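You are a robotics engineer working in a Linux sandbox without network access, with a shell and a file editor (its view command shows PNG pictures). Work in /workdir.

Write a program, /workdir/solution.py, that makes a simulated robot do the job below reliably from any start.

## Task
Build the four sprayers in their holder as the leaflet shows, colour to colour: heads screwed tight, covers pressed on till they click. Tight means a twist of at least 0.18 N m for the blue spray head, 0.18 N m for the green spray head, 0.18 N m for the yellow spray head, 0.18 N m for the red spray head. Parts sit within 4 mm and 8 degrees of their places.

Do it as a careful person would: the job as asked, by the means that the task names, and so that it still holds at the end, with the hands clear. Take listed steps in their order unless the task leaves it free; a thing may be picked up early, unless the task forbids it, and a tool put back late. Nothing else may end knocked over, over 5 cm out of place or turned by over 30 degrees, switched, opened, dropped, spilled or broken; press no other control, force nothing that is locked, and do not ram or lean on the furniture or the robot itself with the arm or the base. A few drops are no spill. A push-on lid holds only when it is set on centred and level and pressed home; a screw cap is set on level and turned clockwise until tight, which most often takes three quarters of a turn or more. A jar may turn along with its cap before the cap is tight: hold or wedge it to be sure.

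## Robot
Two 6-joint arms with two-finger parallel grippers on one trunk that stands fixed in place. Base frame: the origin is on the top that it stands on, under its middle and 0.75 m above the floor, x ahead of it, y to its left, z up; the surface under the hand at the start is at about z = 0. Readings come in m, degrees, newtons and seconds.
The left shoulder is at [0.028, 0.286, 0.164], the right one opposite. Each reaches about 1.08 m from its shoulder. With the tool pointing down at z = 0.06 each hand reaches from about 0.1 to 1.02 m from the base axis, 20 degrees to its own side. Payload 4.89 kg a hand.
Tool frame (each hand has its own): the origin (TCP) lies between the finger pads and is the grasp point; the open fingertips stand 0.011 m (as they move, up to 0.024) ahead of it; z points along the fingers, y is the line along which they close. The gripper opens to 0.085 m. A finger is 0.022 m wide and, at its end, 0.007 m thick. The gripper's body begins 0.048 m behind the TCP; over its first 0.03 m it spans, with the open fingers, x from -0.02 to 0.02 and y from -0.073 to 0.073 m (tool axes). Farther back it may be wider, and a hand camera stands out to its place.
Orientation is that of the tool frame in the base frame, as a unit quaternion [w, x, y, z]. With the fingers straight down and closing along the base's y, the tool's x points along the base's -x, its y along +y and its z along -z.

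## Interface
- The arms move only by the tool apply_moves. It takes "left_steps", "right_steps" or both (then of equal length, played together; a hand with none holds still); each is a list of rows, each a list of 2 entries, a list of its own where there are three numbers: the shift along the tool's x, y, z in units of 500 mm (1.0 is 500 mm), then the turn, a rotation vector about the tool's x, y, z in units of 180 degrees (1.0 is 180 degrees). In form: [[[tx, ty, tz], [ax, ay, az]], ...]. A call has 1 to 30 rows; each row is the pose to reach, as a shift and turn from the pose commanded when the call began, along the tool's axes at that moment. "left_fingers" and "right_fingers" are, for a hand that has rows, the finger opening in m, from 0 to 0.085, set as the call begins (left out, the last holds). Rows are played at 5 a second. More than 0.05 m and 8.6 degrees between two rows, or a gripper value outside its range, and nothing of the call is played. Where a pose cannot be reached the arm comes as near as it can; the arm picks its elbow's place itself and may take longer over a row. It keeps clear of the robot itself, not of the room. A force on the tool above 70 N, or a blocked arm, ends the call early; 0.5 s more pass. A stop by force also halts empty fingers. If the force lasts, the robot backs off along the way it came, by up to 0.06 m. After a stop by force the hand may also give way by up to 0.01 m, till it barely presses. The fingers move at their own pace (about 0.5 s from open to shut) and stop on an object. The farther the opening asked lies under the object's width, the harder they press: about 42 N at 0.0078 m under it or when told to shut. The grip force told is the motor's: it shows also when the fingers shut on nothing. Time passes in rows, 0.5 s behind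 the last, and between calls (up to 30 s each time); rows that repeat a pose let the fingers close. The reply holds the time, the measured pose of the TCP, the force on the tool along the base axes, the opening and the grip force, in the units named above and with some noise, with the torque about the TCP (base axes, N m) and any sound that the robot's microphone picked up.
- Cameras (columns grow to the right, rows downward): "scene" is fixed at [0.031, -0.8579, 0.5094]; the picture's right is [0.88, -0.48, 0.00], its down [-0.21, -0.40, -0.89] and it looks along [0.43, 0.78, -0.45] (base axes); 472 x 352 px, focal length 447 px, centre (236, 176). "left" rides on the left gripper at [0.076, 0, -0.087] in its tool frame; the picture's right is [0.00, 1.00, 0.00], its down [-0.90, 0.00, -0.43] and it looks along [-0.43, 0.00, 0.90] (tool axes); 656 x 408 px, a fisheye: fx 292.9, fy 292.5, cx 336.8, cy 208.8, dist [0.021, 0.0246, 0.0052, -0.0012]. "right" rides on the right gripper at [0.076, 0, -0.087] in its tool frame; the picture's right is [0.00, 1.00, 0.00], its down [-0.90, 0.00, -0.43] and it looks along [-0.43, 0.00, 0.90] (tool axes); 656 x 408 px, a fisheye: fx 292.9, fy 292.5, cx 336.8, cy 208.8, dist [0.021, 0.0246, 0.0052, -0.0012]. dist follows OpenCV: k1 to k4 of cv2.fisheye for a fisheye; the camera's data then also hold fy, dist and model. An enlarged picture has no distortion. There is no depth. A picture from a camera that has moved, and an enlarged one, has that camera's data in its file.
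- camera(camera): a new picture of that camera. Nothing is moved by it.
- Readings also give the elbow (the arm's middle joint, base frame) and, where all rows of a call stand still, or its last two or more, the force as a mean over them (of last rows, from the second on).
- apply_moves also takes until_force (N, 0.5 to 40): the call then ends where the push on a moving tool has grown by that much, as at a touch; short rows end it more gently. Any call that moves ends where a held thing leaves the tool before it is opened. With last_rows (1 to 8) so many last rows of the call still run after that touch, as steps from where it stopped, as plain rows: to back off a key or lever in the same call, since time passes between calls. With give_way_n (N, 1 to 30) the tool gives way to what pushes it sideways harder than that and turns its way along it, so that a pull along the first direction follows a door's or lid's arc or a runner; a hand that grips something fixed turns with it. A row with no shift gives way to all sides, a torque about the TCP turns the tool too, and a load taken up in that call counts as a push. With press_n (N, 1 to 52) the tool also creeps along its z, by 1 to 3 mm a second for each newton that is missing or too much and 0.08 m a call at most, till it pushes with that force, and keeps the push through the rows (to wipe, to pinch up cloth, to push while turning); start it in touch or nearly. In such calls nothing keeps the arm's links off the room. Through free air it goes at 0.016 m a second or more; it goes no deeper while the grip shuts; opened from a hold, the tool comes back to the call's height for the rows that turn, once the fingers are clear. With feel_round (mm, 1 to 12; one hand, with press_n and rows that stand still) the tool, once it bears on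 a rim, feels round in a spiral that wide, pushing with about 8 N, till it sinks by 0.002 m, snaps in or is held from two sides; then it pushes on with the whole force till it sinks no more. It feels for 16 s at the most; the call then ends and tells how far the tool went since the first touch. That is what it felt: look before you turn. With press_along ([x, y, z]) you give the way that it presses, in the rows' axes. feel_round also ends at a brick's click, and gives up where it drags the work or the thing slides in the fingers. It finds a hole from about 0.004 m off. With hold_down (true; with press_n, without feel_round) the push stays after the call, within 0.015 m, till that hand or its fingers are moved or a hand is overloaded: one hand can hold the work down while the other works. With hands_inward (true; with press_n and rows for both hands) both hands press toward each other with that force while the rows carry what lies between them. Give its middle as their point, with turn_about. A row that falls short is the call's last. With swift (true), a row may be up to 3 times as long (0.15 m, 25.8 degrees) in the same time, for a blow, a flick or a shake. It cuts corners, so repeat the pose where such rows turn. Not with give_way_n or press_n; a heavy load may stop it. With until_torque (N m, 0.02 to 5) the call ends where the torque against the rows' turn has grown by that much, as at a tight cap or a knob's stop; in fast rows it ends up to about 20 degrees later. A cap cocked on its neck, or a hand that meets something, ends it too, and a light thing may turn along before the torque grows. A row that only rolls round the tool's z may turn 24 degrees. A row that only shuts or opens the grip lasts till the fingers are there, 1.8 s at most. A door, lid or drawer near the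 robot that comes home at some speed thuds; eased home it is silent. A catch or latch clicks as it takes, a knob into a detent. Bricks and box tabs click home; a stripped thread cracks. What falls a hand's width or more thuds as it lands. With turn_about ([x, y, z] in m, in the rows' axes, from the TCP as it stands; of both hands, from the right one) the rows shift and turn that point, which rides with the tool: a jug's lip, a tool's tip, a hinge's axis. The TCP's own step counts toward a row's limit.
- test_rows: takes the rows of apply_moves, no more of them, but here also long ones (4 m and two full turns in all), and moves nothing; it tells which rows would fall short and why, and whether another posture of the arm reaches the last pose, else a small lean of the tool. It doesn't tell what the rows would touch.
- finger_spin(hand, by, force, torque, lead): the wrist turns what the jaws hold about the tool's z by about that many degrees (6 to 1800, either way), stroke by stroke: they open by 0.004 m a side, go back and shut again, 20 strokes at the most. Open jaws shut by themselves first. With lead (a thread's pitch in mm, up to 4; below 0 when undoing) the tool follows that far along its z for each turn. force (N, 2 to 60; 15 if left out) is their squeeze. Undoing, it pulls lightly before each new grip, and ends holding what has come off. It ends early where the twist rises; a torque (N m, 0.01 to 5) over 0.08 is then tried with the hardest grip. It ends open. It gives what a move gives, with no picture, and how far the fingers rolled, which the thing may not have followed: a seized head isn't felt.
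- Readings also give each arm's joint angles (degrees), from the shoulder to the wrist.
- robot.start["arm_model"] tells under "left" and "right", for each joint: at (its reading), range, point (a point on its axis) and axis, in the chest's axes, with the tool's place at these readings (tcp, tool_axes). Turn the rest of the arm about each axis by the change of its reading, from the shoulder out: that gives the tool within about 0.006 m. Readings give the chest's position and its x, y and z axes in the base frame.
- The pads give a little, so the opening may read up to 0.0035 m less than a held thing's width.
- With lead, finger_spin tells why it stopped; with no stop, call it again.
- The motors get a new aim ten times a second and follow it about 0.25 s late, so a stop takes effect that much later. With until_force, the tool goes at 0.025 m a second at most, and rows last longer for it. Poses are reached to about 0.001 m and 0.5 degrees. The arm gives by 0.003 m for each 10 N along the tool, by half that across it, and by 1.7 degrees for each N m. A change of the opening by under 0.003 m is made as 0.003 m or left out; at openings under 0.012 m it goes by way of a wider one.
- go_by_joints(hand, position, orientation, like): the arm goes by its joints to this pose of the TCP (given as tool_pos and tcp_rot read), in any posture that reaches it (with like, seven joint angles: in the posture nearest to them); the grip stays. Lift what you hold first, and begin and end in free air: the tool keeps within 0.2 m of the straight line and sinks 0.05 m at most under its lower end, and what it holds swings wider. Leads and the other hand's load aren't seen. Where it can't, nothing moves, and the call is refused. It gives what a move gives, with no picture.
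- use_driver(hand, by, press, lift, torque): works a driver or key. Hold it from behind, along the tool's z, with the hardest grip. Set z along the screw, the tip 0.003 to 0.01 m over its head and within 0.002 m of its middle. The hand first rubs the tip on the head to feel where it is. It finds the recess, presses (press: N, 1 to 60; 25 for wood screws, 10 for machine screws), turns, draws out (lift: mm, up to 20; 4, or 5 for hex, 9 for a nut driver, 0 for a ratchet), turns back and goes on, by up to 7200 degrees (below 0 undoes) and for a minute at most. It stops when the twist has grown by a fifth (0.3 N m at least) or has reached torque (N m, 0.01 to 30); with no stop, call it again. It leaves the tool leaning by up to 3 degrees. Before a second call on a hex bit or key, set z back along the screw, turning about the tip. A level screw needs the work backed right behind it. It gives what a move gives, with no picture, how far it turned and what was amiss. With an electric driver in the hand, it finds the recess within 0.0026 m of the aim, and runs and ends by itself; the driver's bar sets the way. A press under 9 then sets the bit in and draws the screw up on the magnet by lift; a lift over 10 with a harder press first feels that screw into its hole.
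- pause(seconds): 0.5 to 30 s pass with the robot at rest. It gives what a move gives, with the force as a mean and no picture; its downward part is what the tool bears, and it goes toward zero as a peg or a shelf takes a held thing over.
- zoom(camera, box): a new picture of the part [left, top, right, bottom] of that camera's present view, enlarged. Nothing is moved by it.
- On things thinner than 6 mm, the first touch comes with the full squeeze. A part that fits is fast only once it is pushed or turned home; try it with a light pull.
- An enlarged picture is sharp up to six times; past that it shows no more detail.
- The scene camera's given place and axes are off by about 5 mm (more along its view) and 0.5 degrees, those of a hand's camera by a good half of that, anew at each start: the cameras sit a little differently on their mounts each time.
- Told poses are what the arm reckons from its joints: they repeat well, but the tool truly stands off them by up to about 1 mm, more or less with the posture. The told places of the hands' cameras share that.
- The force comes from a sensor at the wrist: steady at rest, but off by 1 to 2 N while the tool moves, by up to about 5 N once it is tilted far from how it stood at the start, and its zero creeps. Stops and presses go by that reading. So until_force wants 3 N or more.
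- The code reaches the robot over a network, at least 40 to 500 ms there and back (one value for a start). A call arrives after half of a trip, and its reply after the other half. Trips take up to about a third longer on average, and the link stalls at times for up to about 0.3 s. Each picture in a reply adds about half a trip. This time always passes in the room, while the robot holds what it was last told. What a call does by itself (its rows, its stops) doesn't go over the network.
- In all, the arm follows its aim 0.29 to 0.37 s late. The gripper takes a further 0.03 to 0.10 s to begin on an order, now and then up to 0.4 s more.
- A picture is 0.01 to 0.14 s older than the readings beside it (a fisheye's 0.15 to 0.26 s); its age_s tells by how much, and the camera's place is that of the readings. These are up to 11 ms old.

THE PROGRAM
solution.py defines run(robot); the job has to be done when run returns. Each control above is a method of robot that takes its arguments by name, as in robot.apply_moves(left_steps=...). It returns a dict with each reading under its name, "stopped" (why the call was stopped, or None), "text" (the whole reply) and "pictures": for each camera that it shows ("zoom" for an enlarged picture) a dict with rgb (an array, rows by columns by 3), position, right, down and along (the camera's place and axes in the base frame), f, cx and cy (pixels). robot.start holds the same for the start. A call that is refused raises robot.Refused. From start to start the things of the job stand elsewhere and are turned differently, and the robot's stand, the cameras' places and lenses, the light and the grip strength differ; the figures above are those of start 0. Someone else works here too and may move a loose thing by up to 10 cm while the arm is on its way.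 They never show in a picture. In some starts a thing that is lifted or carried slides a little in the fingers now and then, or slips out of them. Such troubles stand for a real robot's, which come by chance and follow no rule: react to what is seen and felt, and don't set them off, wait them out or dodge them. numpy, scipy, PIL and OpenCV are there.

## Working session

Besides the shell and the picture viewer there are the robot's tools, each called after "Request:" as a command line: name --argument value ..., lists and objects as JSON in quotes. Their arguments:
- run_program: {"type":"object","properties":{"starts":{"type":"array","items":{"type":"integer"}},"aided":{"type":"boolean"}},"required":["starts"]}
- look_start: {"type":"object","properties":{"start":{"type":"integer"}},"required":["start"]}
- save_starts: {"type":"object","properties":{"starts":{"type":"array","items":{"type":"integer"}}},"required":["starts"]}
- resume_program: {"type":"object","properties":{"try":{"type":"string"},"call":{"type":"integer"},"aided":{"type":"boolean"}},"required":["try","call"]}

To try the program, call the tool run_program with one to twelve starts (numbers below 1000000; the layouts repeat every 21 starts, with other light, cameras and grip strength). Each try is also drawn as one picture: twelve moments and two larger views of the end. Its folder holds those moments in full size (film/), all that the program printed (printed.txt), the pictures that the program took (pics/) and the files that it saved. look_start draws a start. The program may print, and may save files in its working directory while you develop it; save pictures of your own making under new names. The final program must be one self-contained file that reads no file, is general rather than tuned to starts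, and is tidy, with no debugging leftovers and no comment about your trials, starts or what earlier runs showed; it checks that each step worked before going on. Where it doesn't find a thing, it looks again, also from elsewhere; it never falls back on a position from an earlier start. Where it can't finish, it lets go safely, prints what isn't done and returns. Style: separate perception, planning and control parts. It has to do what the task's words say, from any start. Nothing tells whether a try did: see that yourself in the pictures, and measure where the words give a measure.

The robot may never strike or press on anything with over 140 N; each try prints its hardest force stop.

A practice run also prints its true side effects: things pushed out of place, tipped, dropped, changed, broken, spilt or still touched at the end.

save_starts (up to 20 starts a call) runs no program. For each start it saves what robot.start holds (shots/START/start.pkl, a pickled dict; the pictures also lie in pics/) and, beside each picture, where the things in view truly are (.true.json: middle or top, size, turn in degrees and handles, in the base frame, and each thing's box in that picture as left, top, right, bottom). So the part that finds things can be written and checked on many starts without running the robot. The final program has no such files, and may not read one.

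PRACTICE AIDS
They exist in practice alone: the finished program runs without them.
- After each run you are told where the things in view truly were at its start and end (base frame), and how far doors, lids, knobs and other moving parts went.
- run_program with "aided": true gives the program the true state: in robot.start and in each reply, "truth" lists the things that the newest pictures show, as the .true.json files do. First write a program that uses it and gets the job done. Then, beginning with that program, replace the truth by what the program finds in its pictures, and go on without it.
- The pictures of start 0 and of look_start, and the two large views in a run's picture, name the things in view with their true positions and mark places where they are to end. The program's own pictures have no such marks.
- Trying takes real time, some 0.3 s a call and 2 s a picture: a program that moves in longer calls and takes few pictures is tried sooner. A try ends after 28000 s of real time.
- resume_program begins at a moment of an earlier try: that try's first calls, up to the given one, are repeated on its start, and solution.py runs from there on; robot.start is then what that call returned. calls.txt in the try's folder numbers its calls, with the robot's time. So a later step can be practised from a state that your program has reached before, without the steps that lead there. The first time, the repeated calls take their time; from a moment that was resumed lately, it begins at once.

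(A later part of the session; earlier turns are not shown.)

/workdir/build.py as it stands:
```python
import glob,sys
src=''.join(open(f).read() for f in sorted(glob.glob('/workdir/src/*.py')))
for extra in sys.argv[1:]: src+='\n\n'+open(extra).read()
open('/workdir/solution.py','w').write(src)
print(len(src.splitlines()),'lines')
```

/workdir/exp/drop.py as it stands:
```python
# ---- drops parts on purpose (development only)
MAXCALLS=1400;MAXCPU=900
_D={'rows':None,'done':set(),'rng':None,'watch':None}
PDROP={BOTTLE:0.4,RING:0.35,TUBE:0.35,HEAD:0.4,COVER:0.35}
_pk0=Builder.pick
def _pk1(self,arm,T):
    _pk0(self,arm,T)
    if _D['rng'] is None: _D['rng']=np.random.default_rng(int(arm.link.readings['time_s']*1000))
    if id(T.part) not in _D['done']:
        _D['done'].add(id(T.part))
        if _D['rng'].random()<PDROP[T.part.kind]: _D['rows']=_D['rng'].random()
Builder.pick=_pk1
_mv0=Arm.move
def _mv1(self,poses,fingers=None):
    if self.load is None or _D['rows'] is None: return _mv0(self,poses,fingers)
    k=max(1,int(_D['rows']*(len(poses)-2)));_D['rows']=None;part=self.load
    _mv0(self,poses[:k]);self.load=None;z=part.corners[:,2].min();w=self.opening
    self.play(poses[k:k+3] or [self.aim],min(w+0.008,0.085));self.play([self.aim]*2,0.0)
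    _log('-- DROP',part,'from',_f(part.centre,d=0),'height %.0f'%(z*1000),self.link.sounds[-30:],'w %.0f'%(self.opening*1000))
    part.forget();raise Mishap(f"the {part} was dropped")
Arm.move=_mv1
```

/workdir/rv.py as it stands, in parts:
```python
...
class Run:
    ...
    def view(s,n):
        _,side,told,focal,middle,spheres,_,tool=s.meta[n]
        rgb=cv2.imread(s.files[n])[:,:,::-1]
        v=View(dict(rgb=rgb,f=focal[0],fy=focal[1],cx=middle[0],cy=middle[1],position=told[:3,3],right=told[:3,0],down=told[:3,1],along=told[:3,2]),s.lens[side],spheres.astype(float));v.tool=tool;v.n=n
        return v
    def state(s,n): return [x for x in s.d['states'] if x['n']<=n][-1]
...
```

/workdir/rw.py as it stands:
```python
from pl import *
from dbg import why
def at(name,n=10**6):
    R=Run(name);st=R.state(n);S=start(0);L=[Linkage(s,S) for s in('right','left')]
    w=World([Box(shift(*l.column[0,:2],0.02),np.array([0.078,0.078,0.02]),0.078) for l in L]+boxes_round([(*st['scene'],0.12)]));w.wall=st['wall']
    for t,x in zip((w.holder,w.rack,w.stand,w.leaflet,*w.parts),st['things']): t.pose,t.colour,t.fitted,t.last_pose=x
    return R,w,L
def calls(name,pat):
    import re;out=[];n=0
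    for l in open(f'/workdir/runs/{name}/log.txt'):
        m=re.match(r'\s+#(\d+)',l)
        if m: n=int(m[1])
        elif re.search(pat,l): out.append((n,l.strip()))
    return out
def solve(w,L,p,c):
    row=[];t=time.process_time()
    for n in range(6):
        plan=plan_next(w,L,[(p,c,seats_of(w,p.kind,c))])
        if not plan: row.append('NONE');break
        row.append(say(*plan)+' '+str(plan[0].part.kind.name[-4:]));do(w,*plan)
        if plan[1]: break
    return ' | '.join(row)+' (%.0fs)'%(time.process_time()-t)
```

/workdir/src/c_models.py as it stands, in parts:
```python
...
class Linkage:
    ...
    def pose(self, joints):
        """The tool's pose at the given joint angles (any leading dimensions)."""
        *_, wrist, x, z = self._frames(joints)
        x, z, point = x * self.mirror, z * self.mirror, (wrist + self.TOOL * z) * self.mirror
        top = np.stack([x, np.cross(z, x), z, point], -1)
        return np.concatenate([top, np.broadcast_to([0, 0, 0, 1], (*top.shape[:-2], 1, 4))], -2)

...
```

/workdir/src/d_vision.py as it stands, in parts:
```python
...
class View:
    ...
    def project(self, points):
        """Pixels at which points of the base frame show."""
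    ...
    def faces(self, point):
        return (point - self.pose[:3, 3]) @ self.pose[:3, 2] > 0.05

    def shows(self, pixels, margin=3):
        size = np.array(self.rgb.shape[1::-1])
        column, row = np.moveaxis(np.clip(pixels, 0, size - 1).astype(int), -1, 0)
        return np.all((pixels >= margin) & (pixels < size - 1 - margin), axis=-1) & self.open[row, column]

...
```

Request:
run_program --starts '[210,211,212,213,214,215,216,217,218,219]'

```text
start 210: the program ran to its end; ended at 1239 s after 613 calls; force stops 0; side effects: none; picture: runs/057_start210/film.png
truly, at the start (base frame, m): blue label bottle middle [0.416, -0.16, 0.073], turned 168.0 degrees; blue neck ring middle [0.162, -0.133, 0.006], turned -53.0 degrees; dip tube middle [0.267, -0.38, 0.083], turned -90.0 degrees; green label bottle middle [0.431, 0.121, 0.073], turned 152.0 degrees; green neck ring middle [0.426, -0.293, 0.006], turned -85.0 degrees; dip tube middle [0.336, -0.38, 0.083], turned -90.0 degrees; yellow label bottle middle [0.281, -0.469, 0.073], turned 93.0 degrees; yellow neck ring middle [0.259, -0.099, 0.006], turned 171.0 degrees; dip tube middle [0.403, -0.38, 0.083], turned -90.0 degrees; red label bottle middle [0.419, -0.006, 0.073], turned 142.0 degrees; red neck ring middle [0.273, -0.209, 0.006], turned -50.0 degrees; dip tube middle [0.472, -0.38, 0.083], turned -90.0 degrees; blue spray head middle [0.358, 0.218, 0.037], turned 124.0 degrees; blue pump cover middle [0.637, 0.198, 0.008], turned 100.0 degrees; green spray head middle [0.135, 0.116, 0.029], turned -92.0 degrees; green pump cover middle [0.217, 0.287, 0.008], turned 97.0 degrees
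truly, at the end (base frame, m): blue label bottle middle [0.345, 0.095, 0.079], turned -91.0 degrees; blue neck ring middle [0.345, 0.095, 0.128], turned -24.0 degrees; dip tube middle [0.345, 0.095, 0.091], turned -65.0 degrees; green label bottle middle [0.345, -0.015, 0.079], turned 88.0 degrees; green neck ring middle [0.346, -0.014, 0.128], turned -96.0 degrees; dip tube middle [0.346, -0.235, 0.091], turned -67.0 degrees; yellow label bottle middle [0.345, -0.125, 0.079], turned -92.0 degrees; yellow neck ring middle [0.346, -0.124, 0.128], turned -143.0 degrees; dip tube middle [0.345, -0.125, 0.091], turned -54.0 degrees; red label bottle middle [0.345, -0.235, 0.079], turned 88.0 degrees; red neck ring middle [0.346, -0.235, 0.128], turned 35.0 degrees; dip tube middle [0.345, -0.015, 0.091], turned -38.0 degrees; blue spray head middle [0.345, 0.084, 0.163], turned -90.0 degrees; blue pump cover middle [0.345, 0.091, 0.189], turned 90.0 degrees; green spray head middle [0.345, -0.026, 0.163], turned -90.0 degrees; green pump cover middle [0.345, -0.019, 0.189], turned 90.0 degrees
All four sprayers are built.
calls 613 cpu 108

start 211: the program ran to its end; ended at 1333 s after 593 calls; force stops 0; side effects: none; picture: runs/057_start211/film.png
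truly, at the start (base frame, m): blue label bottle middle [0.257, -0.196, 0.073], turned 106.0 degrees; blue neck ring middle [0.138, -0.304, 0.006], turned -88.0 degrees; dip tube middle [0.267, -0.38, 0.083], turned -90.0 degrees; green label bottle middle [0.543, 0.186, 0.073], turned 7.0 degrees; green neck ring middle [0.139, -0.207, 0.006], turned 33.0 degrees; dip tube middle [0.336, -0.38, 0.083], turned -90.0 degrees; yellow label bottle middle [0.578, -0.348, 0.073], turned -163.0 degrees; yellow neck ring middle [0.193, -0.116, 0.006], turned -68.0 degrees; dip tube middle [0.403, -0.38, 0.083], turned -90.0 degrees; red label bottle middle [0.422, 0.126, 0.073], turned -9.0 degrees; red neck ring middle [0.333, -0.48, 0.006], turned 133.0 degrees; dip tube middle [0.472, -0.381, 0.083], turned -90.0 degrees; blue spray head middle [0.262, 0.154, 0.029], turned 130.0 degrees; blue pump cover middle [0.271, 0.054, 0.008], turned -15.0 degrees; green spray head middle [0.324, 0.357, 0.029], turned 2.0 degrees; green pump cover middle [0.107, -0.079, 0.008], turned 30.0 degrees
truly, at the end (base frame, m): blue label bottle middle [0.345, 0.095, 0.079], turned 88.0 degrees; blue neck ring middle [0.345, 0.095, 0.128], turned -59.0 degrees; dip tube middle [0.345, 0.095, 0.091], turned -55.0 degrees; green label bottle middle [0.345, -0.015, 0.079], turned -92.0 degrees; green neck ring middle [0.346, -0.015, 0.128], turned -65.0 degrees; dip tube middle [0.345, -0.125, 0.091], turned -46.0 degrees; yellow label bottle middle [0.345, -0.125, 0.079], turned -92.0 degrees; yellow neck ring middle [0.346, -0.125, 0.128], turned -63.0 degrees; dip tube middle [0.345, -0.236, 0.091], turned -64.0 degrees; red label bottle middle [0.345, -0.235, 0.079], turned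 -92.0 degrees; red neck ring middle [0.345, -0.235, 0.128], turned -170.0 degrees; dip tube middle [0.345, -0.015, 0.091], turned -40.0 degrees; blue spray head middle [0.345, 0.084, 0.163], turned -88.0 degrees; blue pump cover middle [0.345, 0.091, 0.189], turned -88.0 degrees; green spray head middle [0.345, -0.026, 0.163], turned -88.0 degrees; green pump cover middle [0.345, -0.019, 0.189], turned 92.0 degrees
Setback: the green neck ring has slipped.
All four sprayers are built.
calls 593 cpu 51

start 212: the program ran to its end; ended at 1160 s after 581 calls; force stops 0; side effects: none; picture: runs/057_start212/film.png
truly, at the start (base frame, m): blue label bottle middle [0.467, 0.067, 0.073], turned -110.0 degrees; blue neck ring middle [0.427, -0.137, 0.006], turned -144.0 degrees; dip tube middle [0.267, -0.38, 0.083], turned -90.0 degrees; green label bottle middle [0.27, -0.041, 0.073], turned 69.0 degrees; green neck ring middle [0.277, -0.312, 0.006], turned 29.0 degrees; dip tube middle [0.336, -0.38, 0.083], turned -90.0 degrees; yellow label bottle middle [0.314, -0.443, 0.073], turned -56.0 degrees; yellow neck ring middle [0.066, -0.223, 0.006], turned -32.0 degrees; dip tube middle [0.403, -0.38, 0.083], turned -90.0 degrees; red label bottle middle [0.428, -0.042, 0.073], turned 63.0 degrees; red neck ring middle [0.441, -0.264, 0.006], turned 162.0 degrees; dip tube middle [0.472, -0.38, 0.083], turned -90.0 degrees; blue spray head middle [0.375, 0.364, 0.029], turned 149.0 degrees; blue pump cover middle [0.188, 0.124, 0.008], turned -169.0 degrees; green spray head middle [0.222, 0.254, 0.029], turned -80.0 degrees; green pump cover middle [0.075, 0.153, 0.008], turned -46.0 degrees
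truly, at the end (base frame, m): blue label bottle middle [0.345, 0.095, 0.079], turned -91.0 degrees; blue neck ring middle [0.345, 0.094, 0.128], turned -96.0 degrees; green label bottle middle [0.345, -0.015, 0.079], turned 88.0 degrees; green neck ring middle [0.343, -0.015, 0.128], turned 85.0 degrees; yellow label bottle middle [0.345, -0.125, 0.079], turned 88.0 degrees; yellow neck ring middle [0.346, -0.125, 0.128], turned -2.0 degrees; red label bottle middle [0.345, -0.235, 0.079], turned 89.0 degrees; red neck ring middle [0.345, -0.235, 0.128], turned 130.0 degrees; dip tube middle [0.344, -0.015, 0.091], turned -42.0 degrees; blue spray head middle [0.346, 0.084, 0.163], turned -87.0 degrees; blue pump cover middle [0.345, 0.091, 0.189], turned 92.0 degrees; green spray head middle [0.345, -0.026, 0.163], turned -89.0 degrees; green pump cover middle [0.345, -0.019, 0.189], turned -89.0 degrees; yellow spray head middle [0.345, -0.136, 0.163], turned -91.0 degrees; yellow pump cover middle [0.345, -0.129, 0.189], turned 89.0 degrees; red spray head middle [0.345, -0.246, 0.163], turned -88.0 degrees
All four sprayers are built.
calls 581 cpu 65

start 213: the program ran to its end; ended at 1238 s after 603 calls; force stops 0; side effects: none; picture: runs/057_start213/film.png
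truly, at the start (base frame, m): blue label bottle middle [0.381, -0.113, 0.073], turned -48.0 degrees; blue neck ring middle [0.416, -0.209, 0.006], turned -113.0 degrees; dip tube middle [0.217, -0.33, 0.083], turned -90.0 degrees; green label bottle middle [0.37, 0.434, 0.073], turned -71.0 degrees; green neck ring middle [0.51, -0.395, 0.006], turned 166.0 degrees; dip tube middle [0.286, -0.33, 0.083], turned -90.0 degrees; yellow label bottle middle [0.335, -0.273, 0.073], turned -11.0 degrees; yellow neck ring middle [0.224, -0.049, 0.006], turned 18.0 degrees; dip tube middle [0.353, -0.33, 0.083], turned -90.0 degrees; red label bottle middle [0.399, 0.084, 0.073], turned -81.0 degrees; red neck ring middle [0.43, -0.389, 0.006], turned 68.0 degrees; dip tube middle [0.422, -0.33, 0.083], turned -90.0 degrees; blue spray head middle [0.247, 0.287, 0.037], turned -73.0 degrees; blue pump cover middle [0.402, 0.184, 0.008], turned 131.0 degrees; green spray head middle [0.112, 0.283, 0.029], turned -178.0 degrees; yellow spray head middle [0.148, 0.112, 0.029], turned -117.0 degrees
truly, at the end (base frame, m): blue label bottle middle [0.295, 0.145, 0.079], turned -92.0 degrees; blue neck ring middle [0.295, 0.145, 0.128], turned -97.0 degrees; dip tube middle [0.294, 0.144, 0.091], turned -49.0 degrees; green label bottle middle [0.295, 0.035, 0.079], turned -92.0 degrees; green neck ring middle [0.296, 0.034, 0.128], turned -128.0 degrees; dip tube middle [0.294, 0.034, 0.091], turned -78.0 degrees; yellow label bottle middle [0.295, -0.075, 0.079], turned -92.0 degrees; yellow neck ring middle [0.297, -0.074, 0.128], turned 88.0 degrees; dip tube middle [0.295, -0.186, 0.091], turned -92.0 degrees; red label bottle middle [0.295, -0.185, 0.079], turned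 -92.0 degrees; red neck ring middle [0.296, -0.184, 0.128], turned 96.0 degrees; dip tube middle [0.296, -0.074, 0.091], turned -57.0 degrees; blue spray head middle [0.295, 0.134, 0.163], turned -91.0 degrees; blue pump cover middle [0.295, 0.141, 0.189], turned 89.0 degrees; green spray head middle [0.295, 0.024, 0.163], turned -92.0 degrees; green pump cover middle [0.295, 0.031, 0.189], turned -92.0 degrees
Setback: the red spray head does not show where it was seen.
All four sprayers are built.
calls 603 cpu 71

start 214: the program ran to its end; ended at 1393 s after 640 calls; force stops 0; side effects: none; picture: runs/057_start214/film.png
truly, at the start (base frame, m): blue label bottle middle [0.446, -0.218, 0.073], turned -88.0 degrees; blue neck ring middle [0.099, 0.035, 0.006], turned 131.0 degrees; dip tube middle [0.267, -0.33, 0.083], turned -90.0 degrees; green label bottle middle [0.46, -0.068, 0.073], turned 92.0 degrees; green neck ring middle [0.165, -0.29, 0.006], turned -61.0 degrees; dip tube middle [0.336, -0.33, 0.083], turned -90.0 degrees; yellow label bottle middle [0.352, -0.429, 0.073], turned 77.0 degrees; yellow neck ring middle [0.162, -0.222, 0.006], turned 91.0 degrees; dip tube middle [0.403, -0.33, 0.083], turned -90.0 degrees; red label bottle middle [0.566, -0.299, 0.073], turned 161.0 degrees; red neck ring middle [0.235, -0.061, 0.006], turned -123.0 degrees; dip tube middle [0.472, -0.331, 0.083], turned -90.0 degrees; blue spray head middle [0.531, 0.401, 0.029], turned 12.0 degrees; blue pump cover middle [0.252, 0.051, 0.008], turned 33.0 degrees; green spray head middle [0.185, 0.282, 0.015], turned 99.0 degrees; green pump cover middle [0.435, 0.052, 0.008], turned 88.0 degrees
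truly, at the end (base frame, m): blue label bottle middle [0.345, 0.145, 0.079], turned -91.0 degrees; blue neck ring middle [0.345, 0.144, 0.128], turned 111.0 degrees; dip tube middle [0.345, 0.145, 0.091], turned -59.0 degrees; green label bottle middle [0.345, 0.035, 0.079], turned 88.0 degrees; green neck ring middle [0.345, 0.035, 0.128], turned -68.0 degrees; dip tube middle [0.345, -0.185, 0.091], turned -97.0 degrees; yellow label bottle middle [0.345, -0.075, 0.079], turned 88.0 degrees; yellow neck ring middle [0.346, -0.075, 0.128], turned 108.0 degrees; dip tube middle [0.345, -0.076, 0.091], turned -64.0 degrees; red label bottle middle [0.345, -0.185, 0.079], turned 88.0 degrees; red neck ring middle [0.346, -0.184, 0.128], turned -125.0 degrees; dip tube middle [0.346, 0.035, 0.091], turned -50.0 degrees; blue spray head middle [0.346, 0.134, 0.163], turned -87.0 degrees; blue pump cover middle [0.345, 0.141, 0.189], turned 93.0 degrees; green spray head middle [0.345, 0.024, 0.163], turned -89.0 degrees; green pump cover middle [0.345, 0.031, 0.189], turned 90.0 degrees
All four sprayers are built.
calls 640 cpu 66

start 215: the program ran to its end; ended at 1188 s after 605 calls; force stops 0; side effects: none; picture: runs/057_start215/film.png
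truly, at the start (base frame, m): blue label bottle middle [0.418, -0.119, 0.073], turned -21.0 degrees; blue neck ring middle [0.211, -0.491, 0.006], turned -93.0 degrees; dip tube middle [0.267, -0.38, 0.083], turned -90.0 degrees; green label bottle middle [0.451, 0.152, 0.073], turned -67.0 degrees; green neck ring middle [0.257, -0.268, 0.006], turned -153.0 degrees; dip tube middle [0.336, -0.38, 0.083], turned -90.0 degrees; yellow label bottle middle [0.438, -0.254, 0.073], turned -163.0 degrees; yellow neck ring middle [0.255, -0.18, 0.006], turned -37.0 degrees; dip tube middle [0.403, -0.38, 0.083], turned -90.0 degrees; red label bottle middle [0.425, -0.001, 0.073], turned 69.0 degrees; red neck ring middle [0.162, -0.28, 0.006], turned 7.0 degrees; dip tube middle [0.472, -0.381, 0.083], turned -90.0 degrees; blue spray head middle [0.566, 0.218, 0.029], turned 35.0 degrees; blue pump cover middle [0.146, -0.105, 0.008], turned -175.0 degrees; green spray head middle [0.156, 0.034, 0.029], turned -37.0 degrees; green pump cover middle [0.039, 0.107, 0.008], turned -68.0 degrees
truly, at the end (base frame, m): blue label bottle middle [0.345, 0.095, 0.079], turned -92.0 degrees; blue neck ring middle [0.346, 0.095, 0.128], turned -56.0 degrees; dip tube middle [0.345, 0.094, 0.091], turned -78.0 degrees; green label bottle middle [0.345, -0.015, 0.079], turned -92.0 degrees; green neck ring middle [0.346, -0.015, 0.128], turned -120.0 degrees; dip tube middle [0.345, -0.125, 0.091], turned -50.0 degrees; yellow label bottle middle [0.345, -0.125, 0.079], turned -92.0 degrees; yellow neck ring middle [0.345, -0.124, 0.128], turned 15.0 degrees; dip tube middle [0.345, -0.235, 0.091], turned -66.0 degrees; red label bottle middle [0.345, -0.235, 0.079],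 turned 88.0 degrees; red neck ring middle [0.346, -0.235, 0.128], turned 15.0 degrees; dip tube middle [0.344, -0.015, 0.091], turned -48.0 degrees; blue spray head middle [0.345, 0.084, 0.163], turned -90.0 degrees; blue pump cover middle [0.345, 0.091, 0.189], turned -90.0 degrees; green spray head middle [0.345, -0.026, 0.163], turned -89.0 degrees; green pump cover middle [0.345, -0.019, 0.189], turned -89.0 degrees
All four sprayers are built.
calls 605 cpu 78

start 216: the program ran to its end; ended at 1372 s after 577 calls; force stops 0; side effects: none; picture: runs/057_start216/film.png
truly, at the start (base frame, m): blue label bottle middle [0.443, -0.11, 0.073], turned -90.0 degrees; blue neck ring middle [0.229, -0.126, 0.006], turned 164.0 degrees; dip tube middle [0.267, -0.38, 0.083], turned -90.0 degrees; green label bottle middle [0.553, 0.198, 0.073], turned -87.0 degrees; green neck ring middle [0.531, -0.337, 0.006], turned 144.0 degrees; dip tube middle [0.336, -0.38, 0.083], turned -90.0 degrees; yellow label bottle middle [0.467, -0.224, 0.073], turned -117.0 degrees; yellow neck ring middle [0.169, -0.22, 0.006], turned -75.0 degrees; dip tube middle [0.403, -0.38, 0.083], turned -90.0 degrees; red label bottle middle [0.455, 0.018, 0.073], turned -108.0 degrees; red neck ring middle [0.194, -0.376, 0.006], turned -71.0 degrees; dip tube middle [0.472, -0.381, 0.083], turned -90.0 degrees; blue spray head middle [0.051, 0.097, 0.029], turned 138.0 degrees; blue pump cover middle [0.434, 0.339, 0.008], turned 143.0 degrees; green spray head middle [0.384, 0.232, 0.037], turned 109.0 degrees; green pump cover middle [0.329, 0.354, 0.008], turned 16.0 degrees
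truly, at the end (base frame, m): blue label bottle middle [0.345, 0.095, 0.079], turned -92.0 degrees; blue neck ring middle [0.346, 0.095, 0.128], turned -166.0 degrees; dip tube middle [0.345, 0.095, 0.091], turned -68.0 degrees; green label bottle middle [0.345, -0.015, 0.079], turned -92.0 degrees; green neck ring middle [0.347, -0.015, 0.128], turned 160.0 degrees; dip tube middle [0.345, -0.125, 0.091], turned -55.0 degrees; yellow label bottle middle [0.345, -0.125, 0.079], turned -92.0 degrees; yellow neck ring middle [0.344, -0.126, 0.128], turned -55.0 degrees; dip tube middle [0.345, -0.234, 0.091], turned -72.0 degrees; red label bottle middle [0.345, -0.235, 0.079], turned -92.0 degrees; red neck ring middle [0.346, -0.234, 0.128], turned -58.0 degrees; dip tube middle [0.345, -0.014, 0.091], turned -43.0 degrees; blue spray head middle [0.345, 0.084, 0.163], turned -90.0 degrees; blue pump cover middle [0.345, 0.091, 0.189], turned 89.0 degrees; green spray head middle [0.345, -0.026, 0.163], turned -91.0 degrees; green pump cover middle [0.345, -0.019, 0.189], turned -91.0 degrees
Setback: the red spray head does not show where it was seen.
All four sprayers are built.
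calls 577 cpu 82

start 217: the program ran to its end; ended at 1258 s after 635 calls; force stops 0; side effects: none; picture: runs/057_start217/film.png
truly, at the start (base frame, m): blue label bottle middle [0.359, 0.114, 0.073], turned -91.0 degrees; blue neck ring middle [0.052, -0.264, 0.006], turned 10.0 degrees; dip tube middle [0.217, -0.33, 0.083], turned -90.0 degrees; green label bottle middle [0.413, 0.236, 0.073], turned 92.0 degrees; green neck ring middle [0.153, -0.141, 0.006], turned 96.0 degrees; dip tube middle [0.286, -0.33, 0.083], turned -90.0 degrees; yellow label bottle middle [0.136, -0.033, 0.073], turned -35.0 degrees; yellow neck ring middle [0.229, -0.168, 0.006], turned 52.0 degrees; dip tube middle [0.353, -0.33, 0.083], turned -90.0 degrees; red label bottle middle [0.39, -0.036, 0.073], turned 91.0 degrees; red neck ring middle [0.365, -0.213, 0.006], turned 118.0 degrees; dip tube middle [0.422, -0.331, 0.083], turned -90.0 degrees; blue spray head middle [0.327, 0.304, 0.037], turned 85.0 degrees; blue pump cover middle [0.341, 0.214, 0.008], turned 161.0 degrees; green spray head middle [0.212, 0.258, 0.036], turned 98.0 degrees; green pump cover middle [0.097, 0.126, 0.008], turned -157.0 degrees
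truly, at the end (base frame, m): blue label bottle middle [0.296, 0.146, 0.079], turned -90.0 degrees; blue neck ring middle [0.295, 0.144, 0.128], turned 52.0 degrees; green label bottle middle [0.295, 0.035, 0.079], turned 88.0 degrees; green neck ring middle [0.296, 0.034, 0.128], turned 118.0 degrees; yellow label bottle middle [0.295, -0.075, 0.079], turned -92.0 degrees; yellow neck ring middle [0.296, -0.076, 0.128], turned 121.0 degrees; dip tube middle [0.295, -0.184, 0.091], turned -98.0 degrees; red label bottle middle [0.295, -0.185, 0.079], turned 88.0 degrees; red neck ring middle [0.295, -0.185, 0.128], turned -167.0 degrees; dip tube middle [0.295, -0.075, 0.091], turned -57.0 degrees; blue spray head middle [0.296, 0.135, 0.163], turned -87.0 degrees; blue pump cover middle [0.296, 0.142, 0.189], turned 93.0 degrees; green spray head middle [0.295, 0.024, 0.163], turned -88.0 degrees; green pump cover middle [0.295, 0.031, 0.189], turned 91.0 degrees; yellow spray head middle [0.295, -0.086, 0.163], turned -89.0 degrees; yellow pump cover middle [0.295, -0.079, 0.189], turned -89.0 degrees
Setback: the dip tube has slipped.
All four sprayers are built.
calls 635 cpu 121

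start 218: the program ran to its end; ended at 1341 s after 606 calls; force stops 0; side effects: none; picture: runs/057_start218/film.png
truly, at the start (base frame, m): blue label bottle middle [0.422, -0.094, 0.073], turned -40.0 degrees; blue neck ring middle [0.248, -0.396, 0.006], turned 122.0 degrees; dip tube middle [0.267, -0.33, 0.083], turned -90.0 degrees; green label bottle middle [0.401, 0.384, 0.073], turned 131.0 degrees; green neck ring middle [0.062, -0.225, 0.006], turned -25.0 degrees; dip tube middle [0.336, -0.331, 0.083], turned -91.0 degrees; yellow label bottle middle [0.433, -0.191, 0.073], turned 171.0 degrees; yellow neck ring middle [0.152, -0.119, 0.006], turned -87.0 degrees; dip tube middle [0.403, -0.33, 0.083], turned -90.0 degrees; red label bottle middle [0.454, 0.091, 0.073], turned -157.0 degrees; red neck ring middle [0.18, -0.181, 0.006], turned -93.0 degrees; dip tube middle [0.472, -0.331, 0.083], turned -90.0 degrees; blue spray head middle [0.564, 0.289, 0.029], turned -109.0 degrees; blue pump cover middle [0.232, 0.136, 0.008], turned -117.0 degrees; green spray head middle [0.183, 0.334, 0.015], turned 74.0 degrees; green pump cover middle [0.249, -0.056, 0.008], turned 171.0 degrees
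truly, at the end (base frame, m): blue label bottle middle [0.345, 0.145, 0.079], turned -92.0 degrees; blue neck ring middle [0.346, 0.145, 0.128], turned 87.0 degrees; green label bottle middle [0.345, 0.035, 0.079], turned 88.0 degrees; green neck ring middle [0.345, 0.036, 0.128], turned 11.0 degrees; dip tube middle [0.345, -0.185, 0.091], turned -97.0 degrees; yellow label bottle middle [0.345, -0.075, 0.079], turned 88.0 degrees; yellow neck ring middle [0.345, -0.076, 0.128], turned -72.0 degrees; dip tube middle [0.345, -0.075, 0.091], turned -51.0 degrees; red label bottle middle [0.345, -0.185, 0.079], turned 88.0 degrees; red neck ring middle [0.346, -0.184, 0.128], turned -82.0 degrees; dip tube middle [0.345, 0.035, 0.091], turned -42.0 degrees; blue spray head middle [0.346, 0.134, 0.163], turned -87.0 degrees; blue pump cover middle [0.345, 0.141, 0.189], turned -88.0 degrees; green spray head middle [0.345, 0.024, 0.163], turned -91.0 degrees; green pump cover middle [0.345, 0.031, 0.189], turned -91.0 degrees; yellow spray head middle [0.345, -0.086, 0.163], turned -88.0 degrees
Setback: the way to the green spray head is no longer free.
All four sprayers are built.
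calls 606 cpu 78

start 219: the program ran to its end; ended at 1196 s after 565 calls; force stops 0; side effects: none; picture: runs/057_start219/film.png
truly, at the start (base frame, m): blue label bottle middle [0.267, -0.061, 0.073], turned 42.0 degrees; blue neck ring middle [0.258, -0.156, 0.006], turned 124.0 degrees; dip tube middle [0.267, -0.38, 0.083], turned -90.0 degrees; green label bottle middle [0.422, 0.07, 0.073], turned -21.0 degrees; green neck ring middle [0.467, -0.206, 0.006], turned -163.0 degrees; dip tube middle [0.336, -0.38, 0.083], turned -90.0 degrees; yellow label bottle middle [0.431, -0.538, 0.073], turned -96.0 degrees; yellow neck ring middle [0.221, -0.256, 0.006], turned -150.0 degrees; dip tube middle [0.403, -0.38, 0.083], turned -90.0 degrees; red label bottle middle [0.431, -0.05, 0.073], turned -103.0 degrees; red neck ring middle [0.47, -0.445, 0.006], turned 94.0 degrees; dip tube middle [0.472, -0.381, 0.083], turned -90.0 degrees; blue spray head middle [0.394, 0.178, 0.029], turned 86.0 degrees; blue pump cover middle [0.095, 0.177, 0.008], turned 130.0 degrees; green spray head middle [0.295, 0.234, 0.037], turned -56.0 degrees; green pump cover middle [0.38, 0.336, 0.008], turned 110.0 degrees
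truly, at the end (base frame, m): blue label bottle middle [0.345, 0.095, 0.079], turned 88.0 degrees; blue neck ring middle [0.346, 0.095, 0.128], turned 161.0 degrees; green label bottle middle [0.345, -0.015, 0.079], turned -92.0 degrees; green neck ring middle [0.346, -0.014, 0.128], turned -136.0 degrees; dip tube middle [0.344, -0.125, 0.091], turned -49.0 degrees; yellow label bottle middle [0.345, -0.125, 0.079], turned -92.0 degrees; yellow neck ring middle [0.344, -0.125, 0.128], turned -132.0 degrees; dip tube middle [0.345, -0.015, 0.091], turned -48.0 degrees; red label bottle middle [0.345, -0.235, 0.079], turned -92.0 degrees; red neck ring middle [0.345, -0.235, 0.128], turned 152.0 degrees; dip tube middle [0.346, -0.235, 0.091], turned -72.0 degrees; blue spray head middle [0.345, 0.084, 0.163], turned -91.0 degrees; blue pump cover middle [0.345, 0.091, 0.189], turned 89.0 degrees; green spray head middle [0.345, -0.026, 0.163], turned -89.0 degrees; green pump cover middle [0.345, -0.019, 0.189], turned 91.0 degrees; yellow spray head middle [0.344, -0.136, 0.163], turned -92.0 degrees
All four sprayers are built.
calls 565 cpu 96
```

```bash
cd /workdir && ls runs/057_start210 runs/057_start210/film | head -30; for s in 210 211 212 213 214 215 216 217 218 219; do grep -cE "TROUBLE" runs/057_start$s/log.txt; done | tr '\n' ' '; grep -hE "^-- screwed" runs/057_start21*/log.txt | cut -c1-150 | head -44
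```

```text
runs/057_start210:
calls.txt
debug.pkl
film
film.png
log.txt
pics
printed.txt
solution.py

runs/057_start210/film:
00_0s.png
01_44s.png
02_111s.png
03_140s.png
04_207s.png
05_295s.png
06_409s.png
07_571s.png
08_792s.png
09_931s.png
10_1090s.png
11_1239s.png
0 1 0 1 0 0 1 1 1 0 -- screwed red spray head heading -91.8 Tz 0.11
-- screwed yellow spray head heading -94.7 Tz 0.05
-- screwed green spray head heading -91.5 Tz 0.10
-- screwed blue spray head heading -92.4 Tz 0.10
-- screwed red spray head heading -90.3 Tz 0.29
-- screwed yellow spray head heading -90.5 Tz 0.05
-- screwed green spray head heading -90.2 Tz 0.09
-- screwed blue spray head heading -89.4 Tz 0.06
-- screwed yellow spray head heading -93.0 Tz 0.13
-- screwed green spray head heading -90.7 Tz 0.15
-- screwed blue spray head heading -90.0 Tz 0.16
-- screwed red spray head heading -90.9 Tz 0.07
-- screwed yellow spray head heading -90.5 Tz 0.13
-- screwed blue spray head heading -93.3 Tz 0.15
-- screwed red spray head heading -90.1 Tz 0.25
-- screwed green spray head heading -94.7 Tz 0.10
-- screwed red spray head heading -92.7 Tz 0.09
-- screwed yellow spray head heading -94.9 Tz 0.11
-- screwed blue spray head heading -89.5 Tz 0.15
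-- screwed green spray head heading -91.3 Tz 0.10
-- screwed yellow spray head heading -93.5 Tz 0.11
-- screwed green spray head heading -91.3 Tz 0.12
-- screwed blue spray head heading -93.3 Tz 0.14
-- screwed red spray head heading -91.6 Tz 0.14
-- screwed yellow spray head heading -90.4 Tz 0.08
-- screwed green spray head heading -93.3 Tz 0.09
-- screwed red spray head heading -89.9 Tz 0.08
-- screwed blue spray head heading -92.2 Tz 0.10
-- screwed red spray head heading -90.1 Tz 0.06
-- screwed yellow spray head heading -90.7 Tz 0.07
-- screwed green spray head heading -90.5 Tz 0.10
-- screwed blue spray head heading -91.3 Tz 0.09
-- screwed red spray head heading -89.7 Tz 0.13
-- screwed yellow spray head heading -89.7 Tz 0.04
-- screwed blue spray head heading -89.3 Tz 0.06
-- screwed green spray head heading -92.7 Tz 0.08
-- screwed blue spray head heading -92.7 Tz 0.26
-- screwed red spray head heading -91.3 Tz 0.07
-- screwed yellow spray head heading -94.6 Tz 0.10
-- screwed green spray head heading -91.3 Tz 0.10
```

View /workdir/runs/057_start210/film.png

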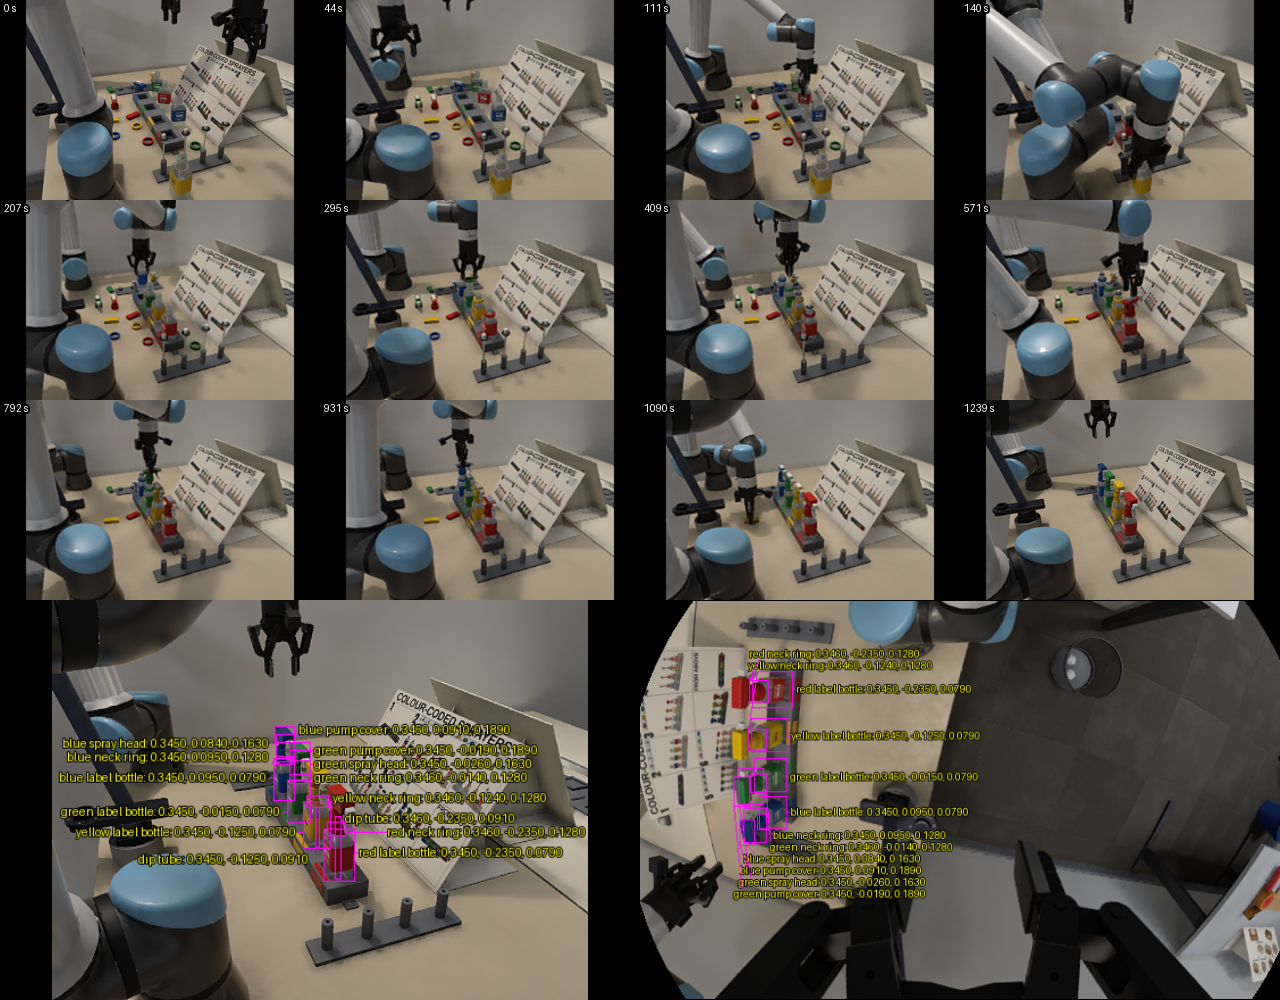

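```bash
cd /workdir && cat > t2.py <<'EOF'
from rw import *
R=Run('057_start210')
st=R.state(10**6)
# views that show the bottles' -x faces best, after all are mounted
n0=calls('057_start210','advance neck ring')[0][0]
best=[]
for n,m in R.meta.items():
    if n>n0:
        v=R.view(n)
        for k,y in enumerate((0.095,-0.015,-0.125,-0.235)):
            p=np.array([0.323,y,0.078]);d=v.pose[:3,3]-p
            if v.faces(p) and v.shows(v.project(p[None]),60).all():
                best.append((-d[0]/np.linalg.norm(d)**3*v.focal[0],k,n,v.project(p[None])[0],v.focal[0]/np.linalg.norm(d)))
tiles=[]
for k in range(4):
    row=[]
    for b in sorted([b for b in best if b[1]==k],key=lambda b:-b[0])[:3]:
        im=cv2.imread(R.files[b[2]]);r=int(b[4]*0.05);x,y=map(int,b[3])
        im=cv2.copyMakeBorder(im,r,r,r,r,cv2.BORDER_CONSTANT)[y:y+2*r,x:x+2*r]
        row.append(cv2.resize(im,(260,260),interpolation=cv2.INTER_CUBIC))
    while len(row)<3: row.append(np.zeros((260,260,3),np.uint8))
    tiles.append(np.vstack(row))
cv2.imwrite('tmp/faces.png',np.hstack(tiles))
EOF
OMP_NUM_THREADS=1 python t2.py; ls -la tmp/faces.png
```

```text
-rw-r--r-- 1 agent agent 1049511 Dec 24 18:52 tmp/faces.png
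```

View /workdir/tmp/faces.png

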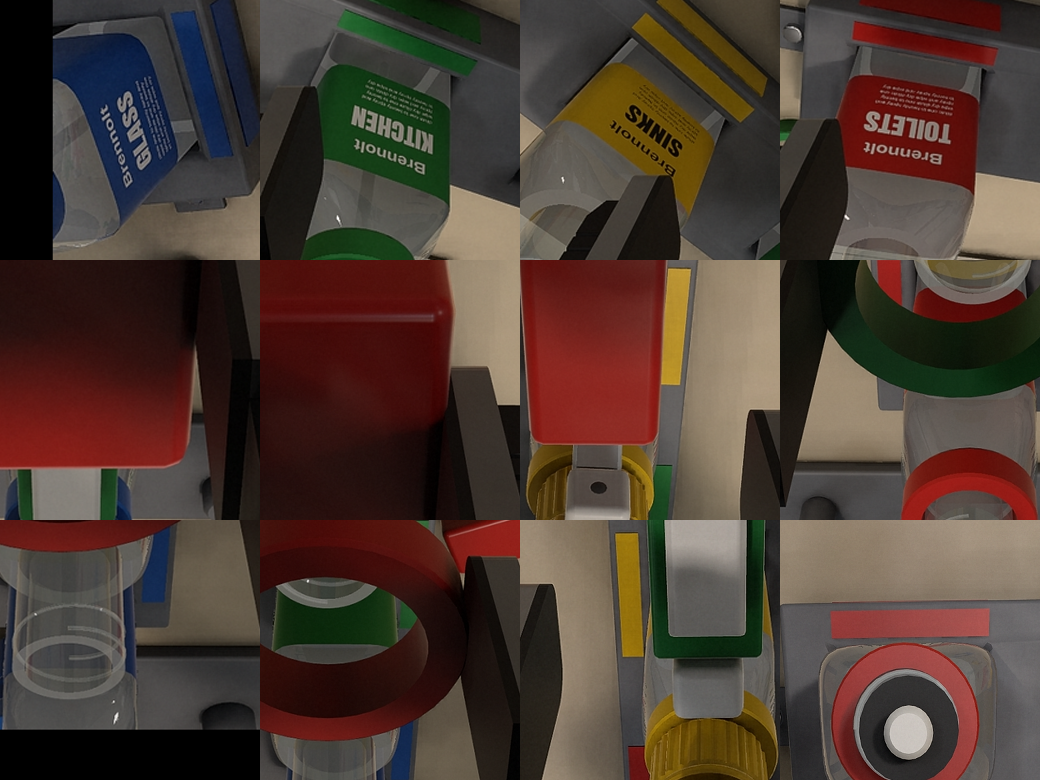

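```bash
cd /workdir && rm -rf runs/05[0-5]_*/pics 2>/dev/null; df -h . | tail -1; python build.py exp/debug.py exp/drop.py
```

```text
/dev/vda        252G  7.0G   75G   9% /
2735 lines
```

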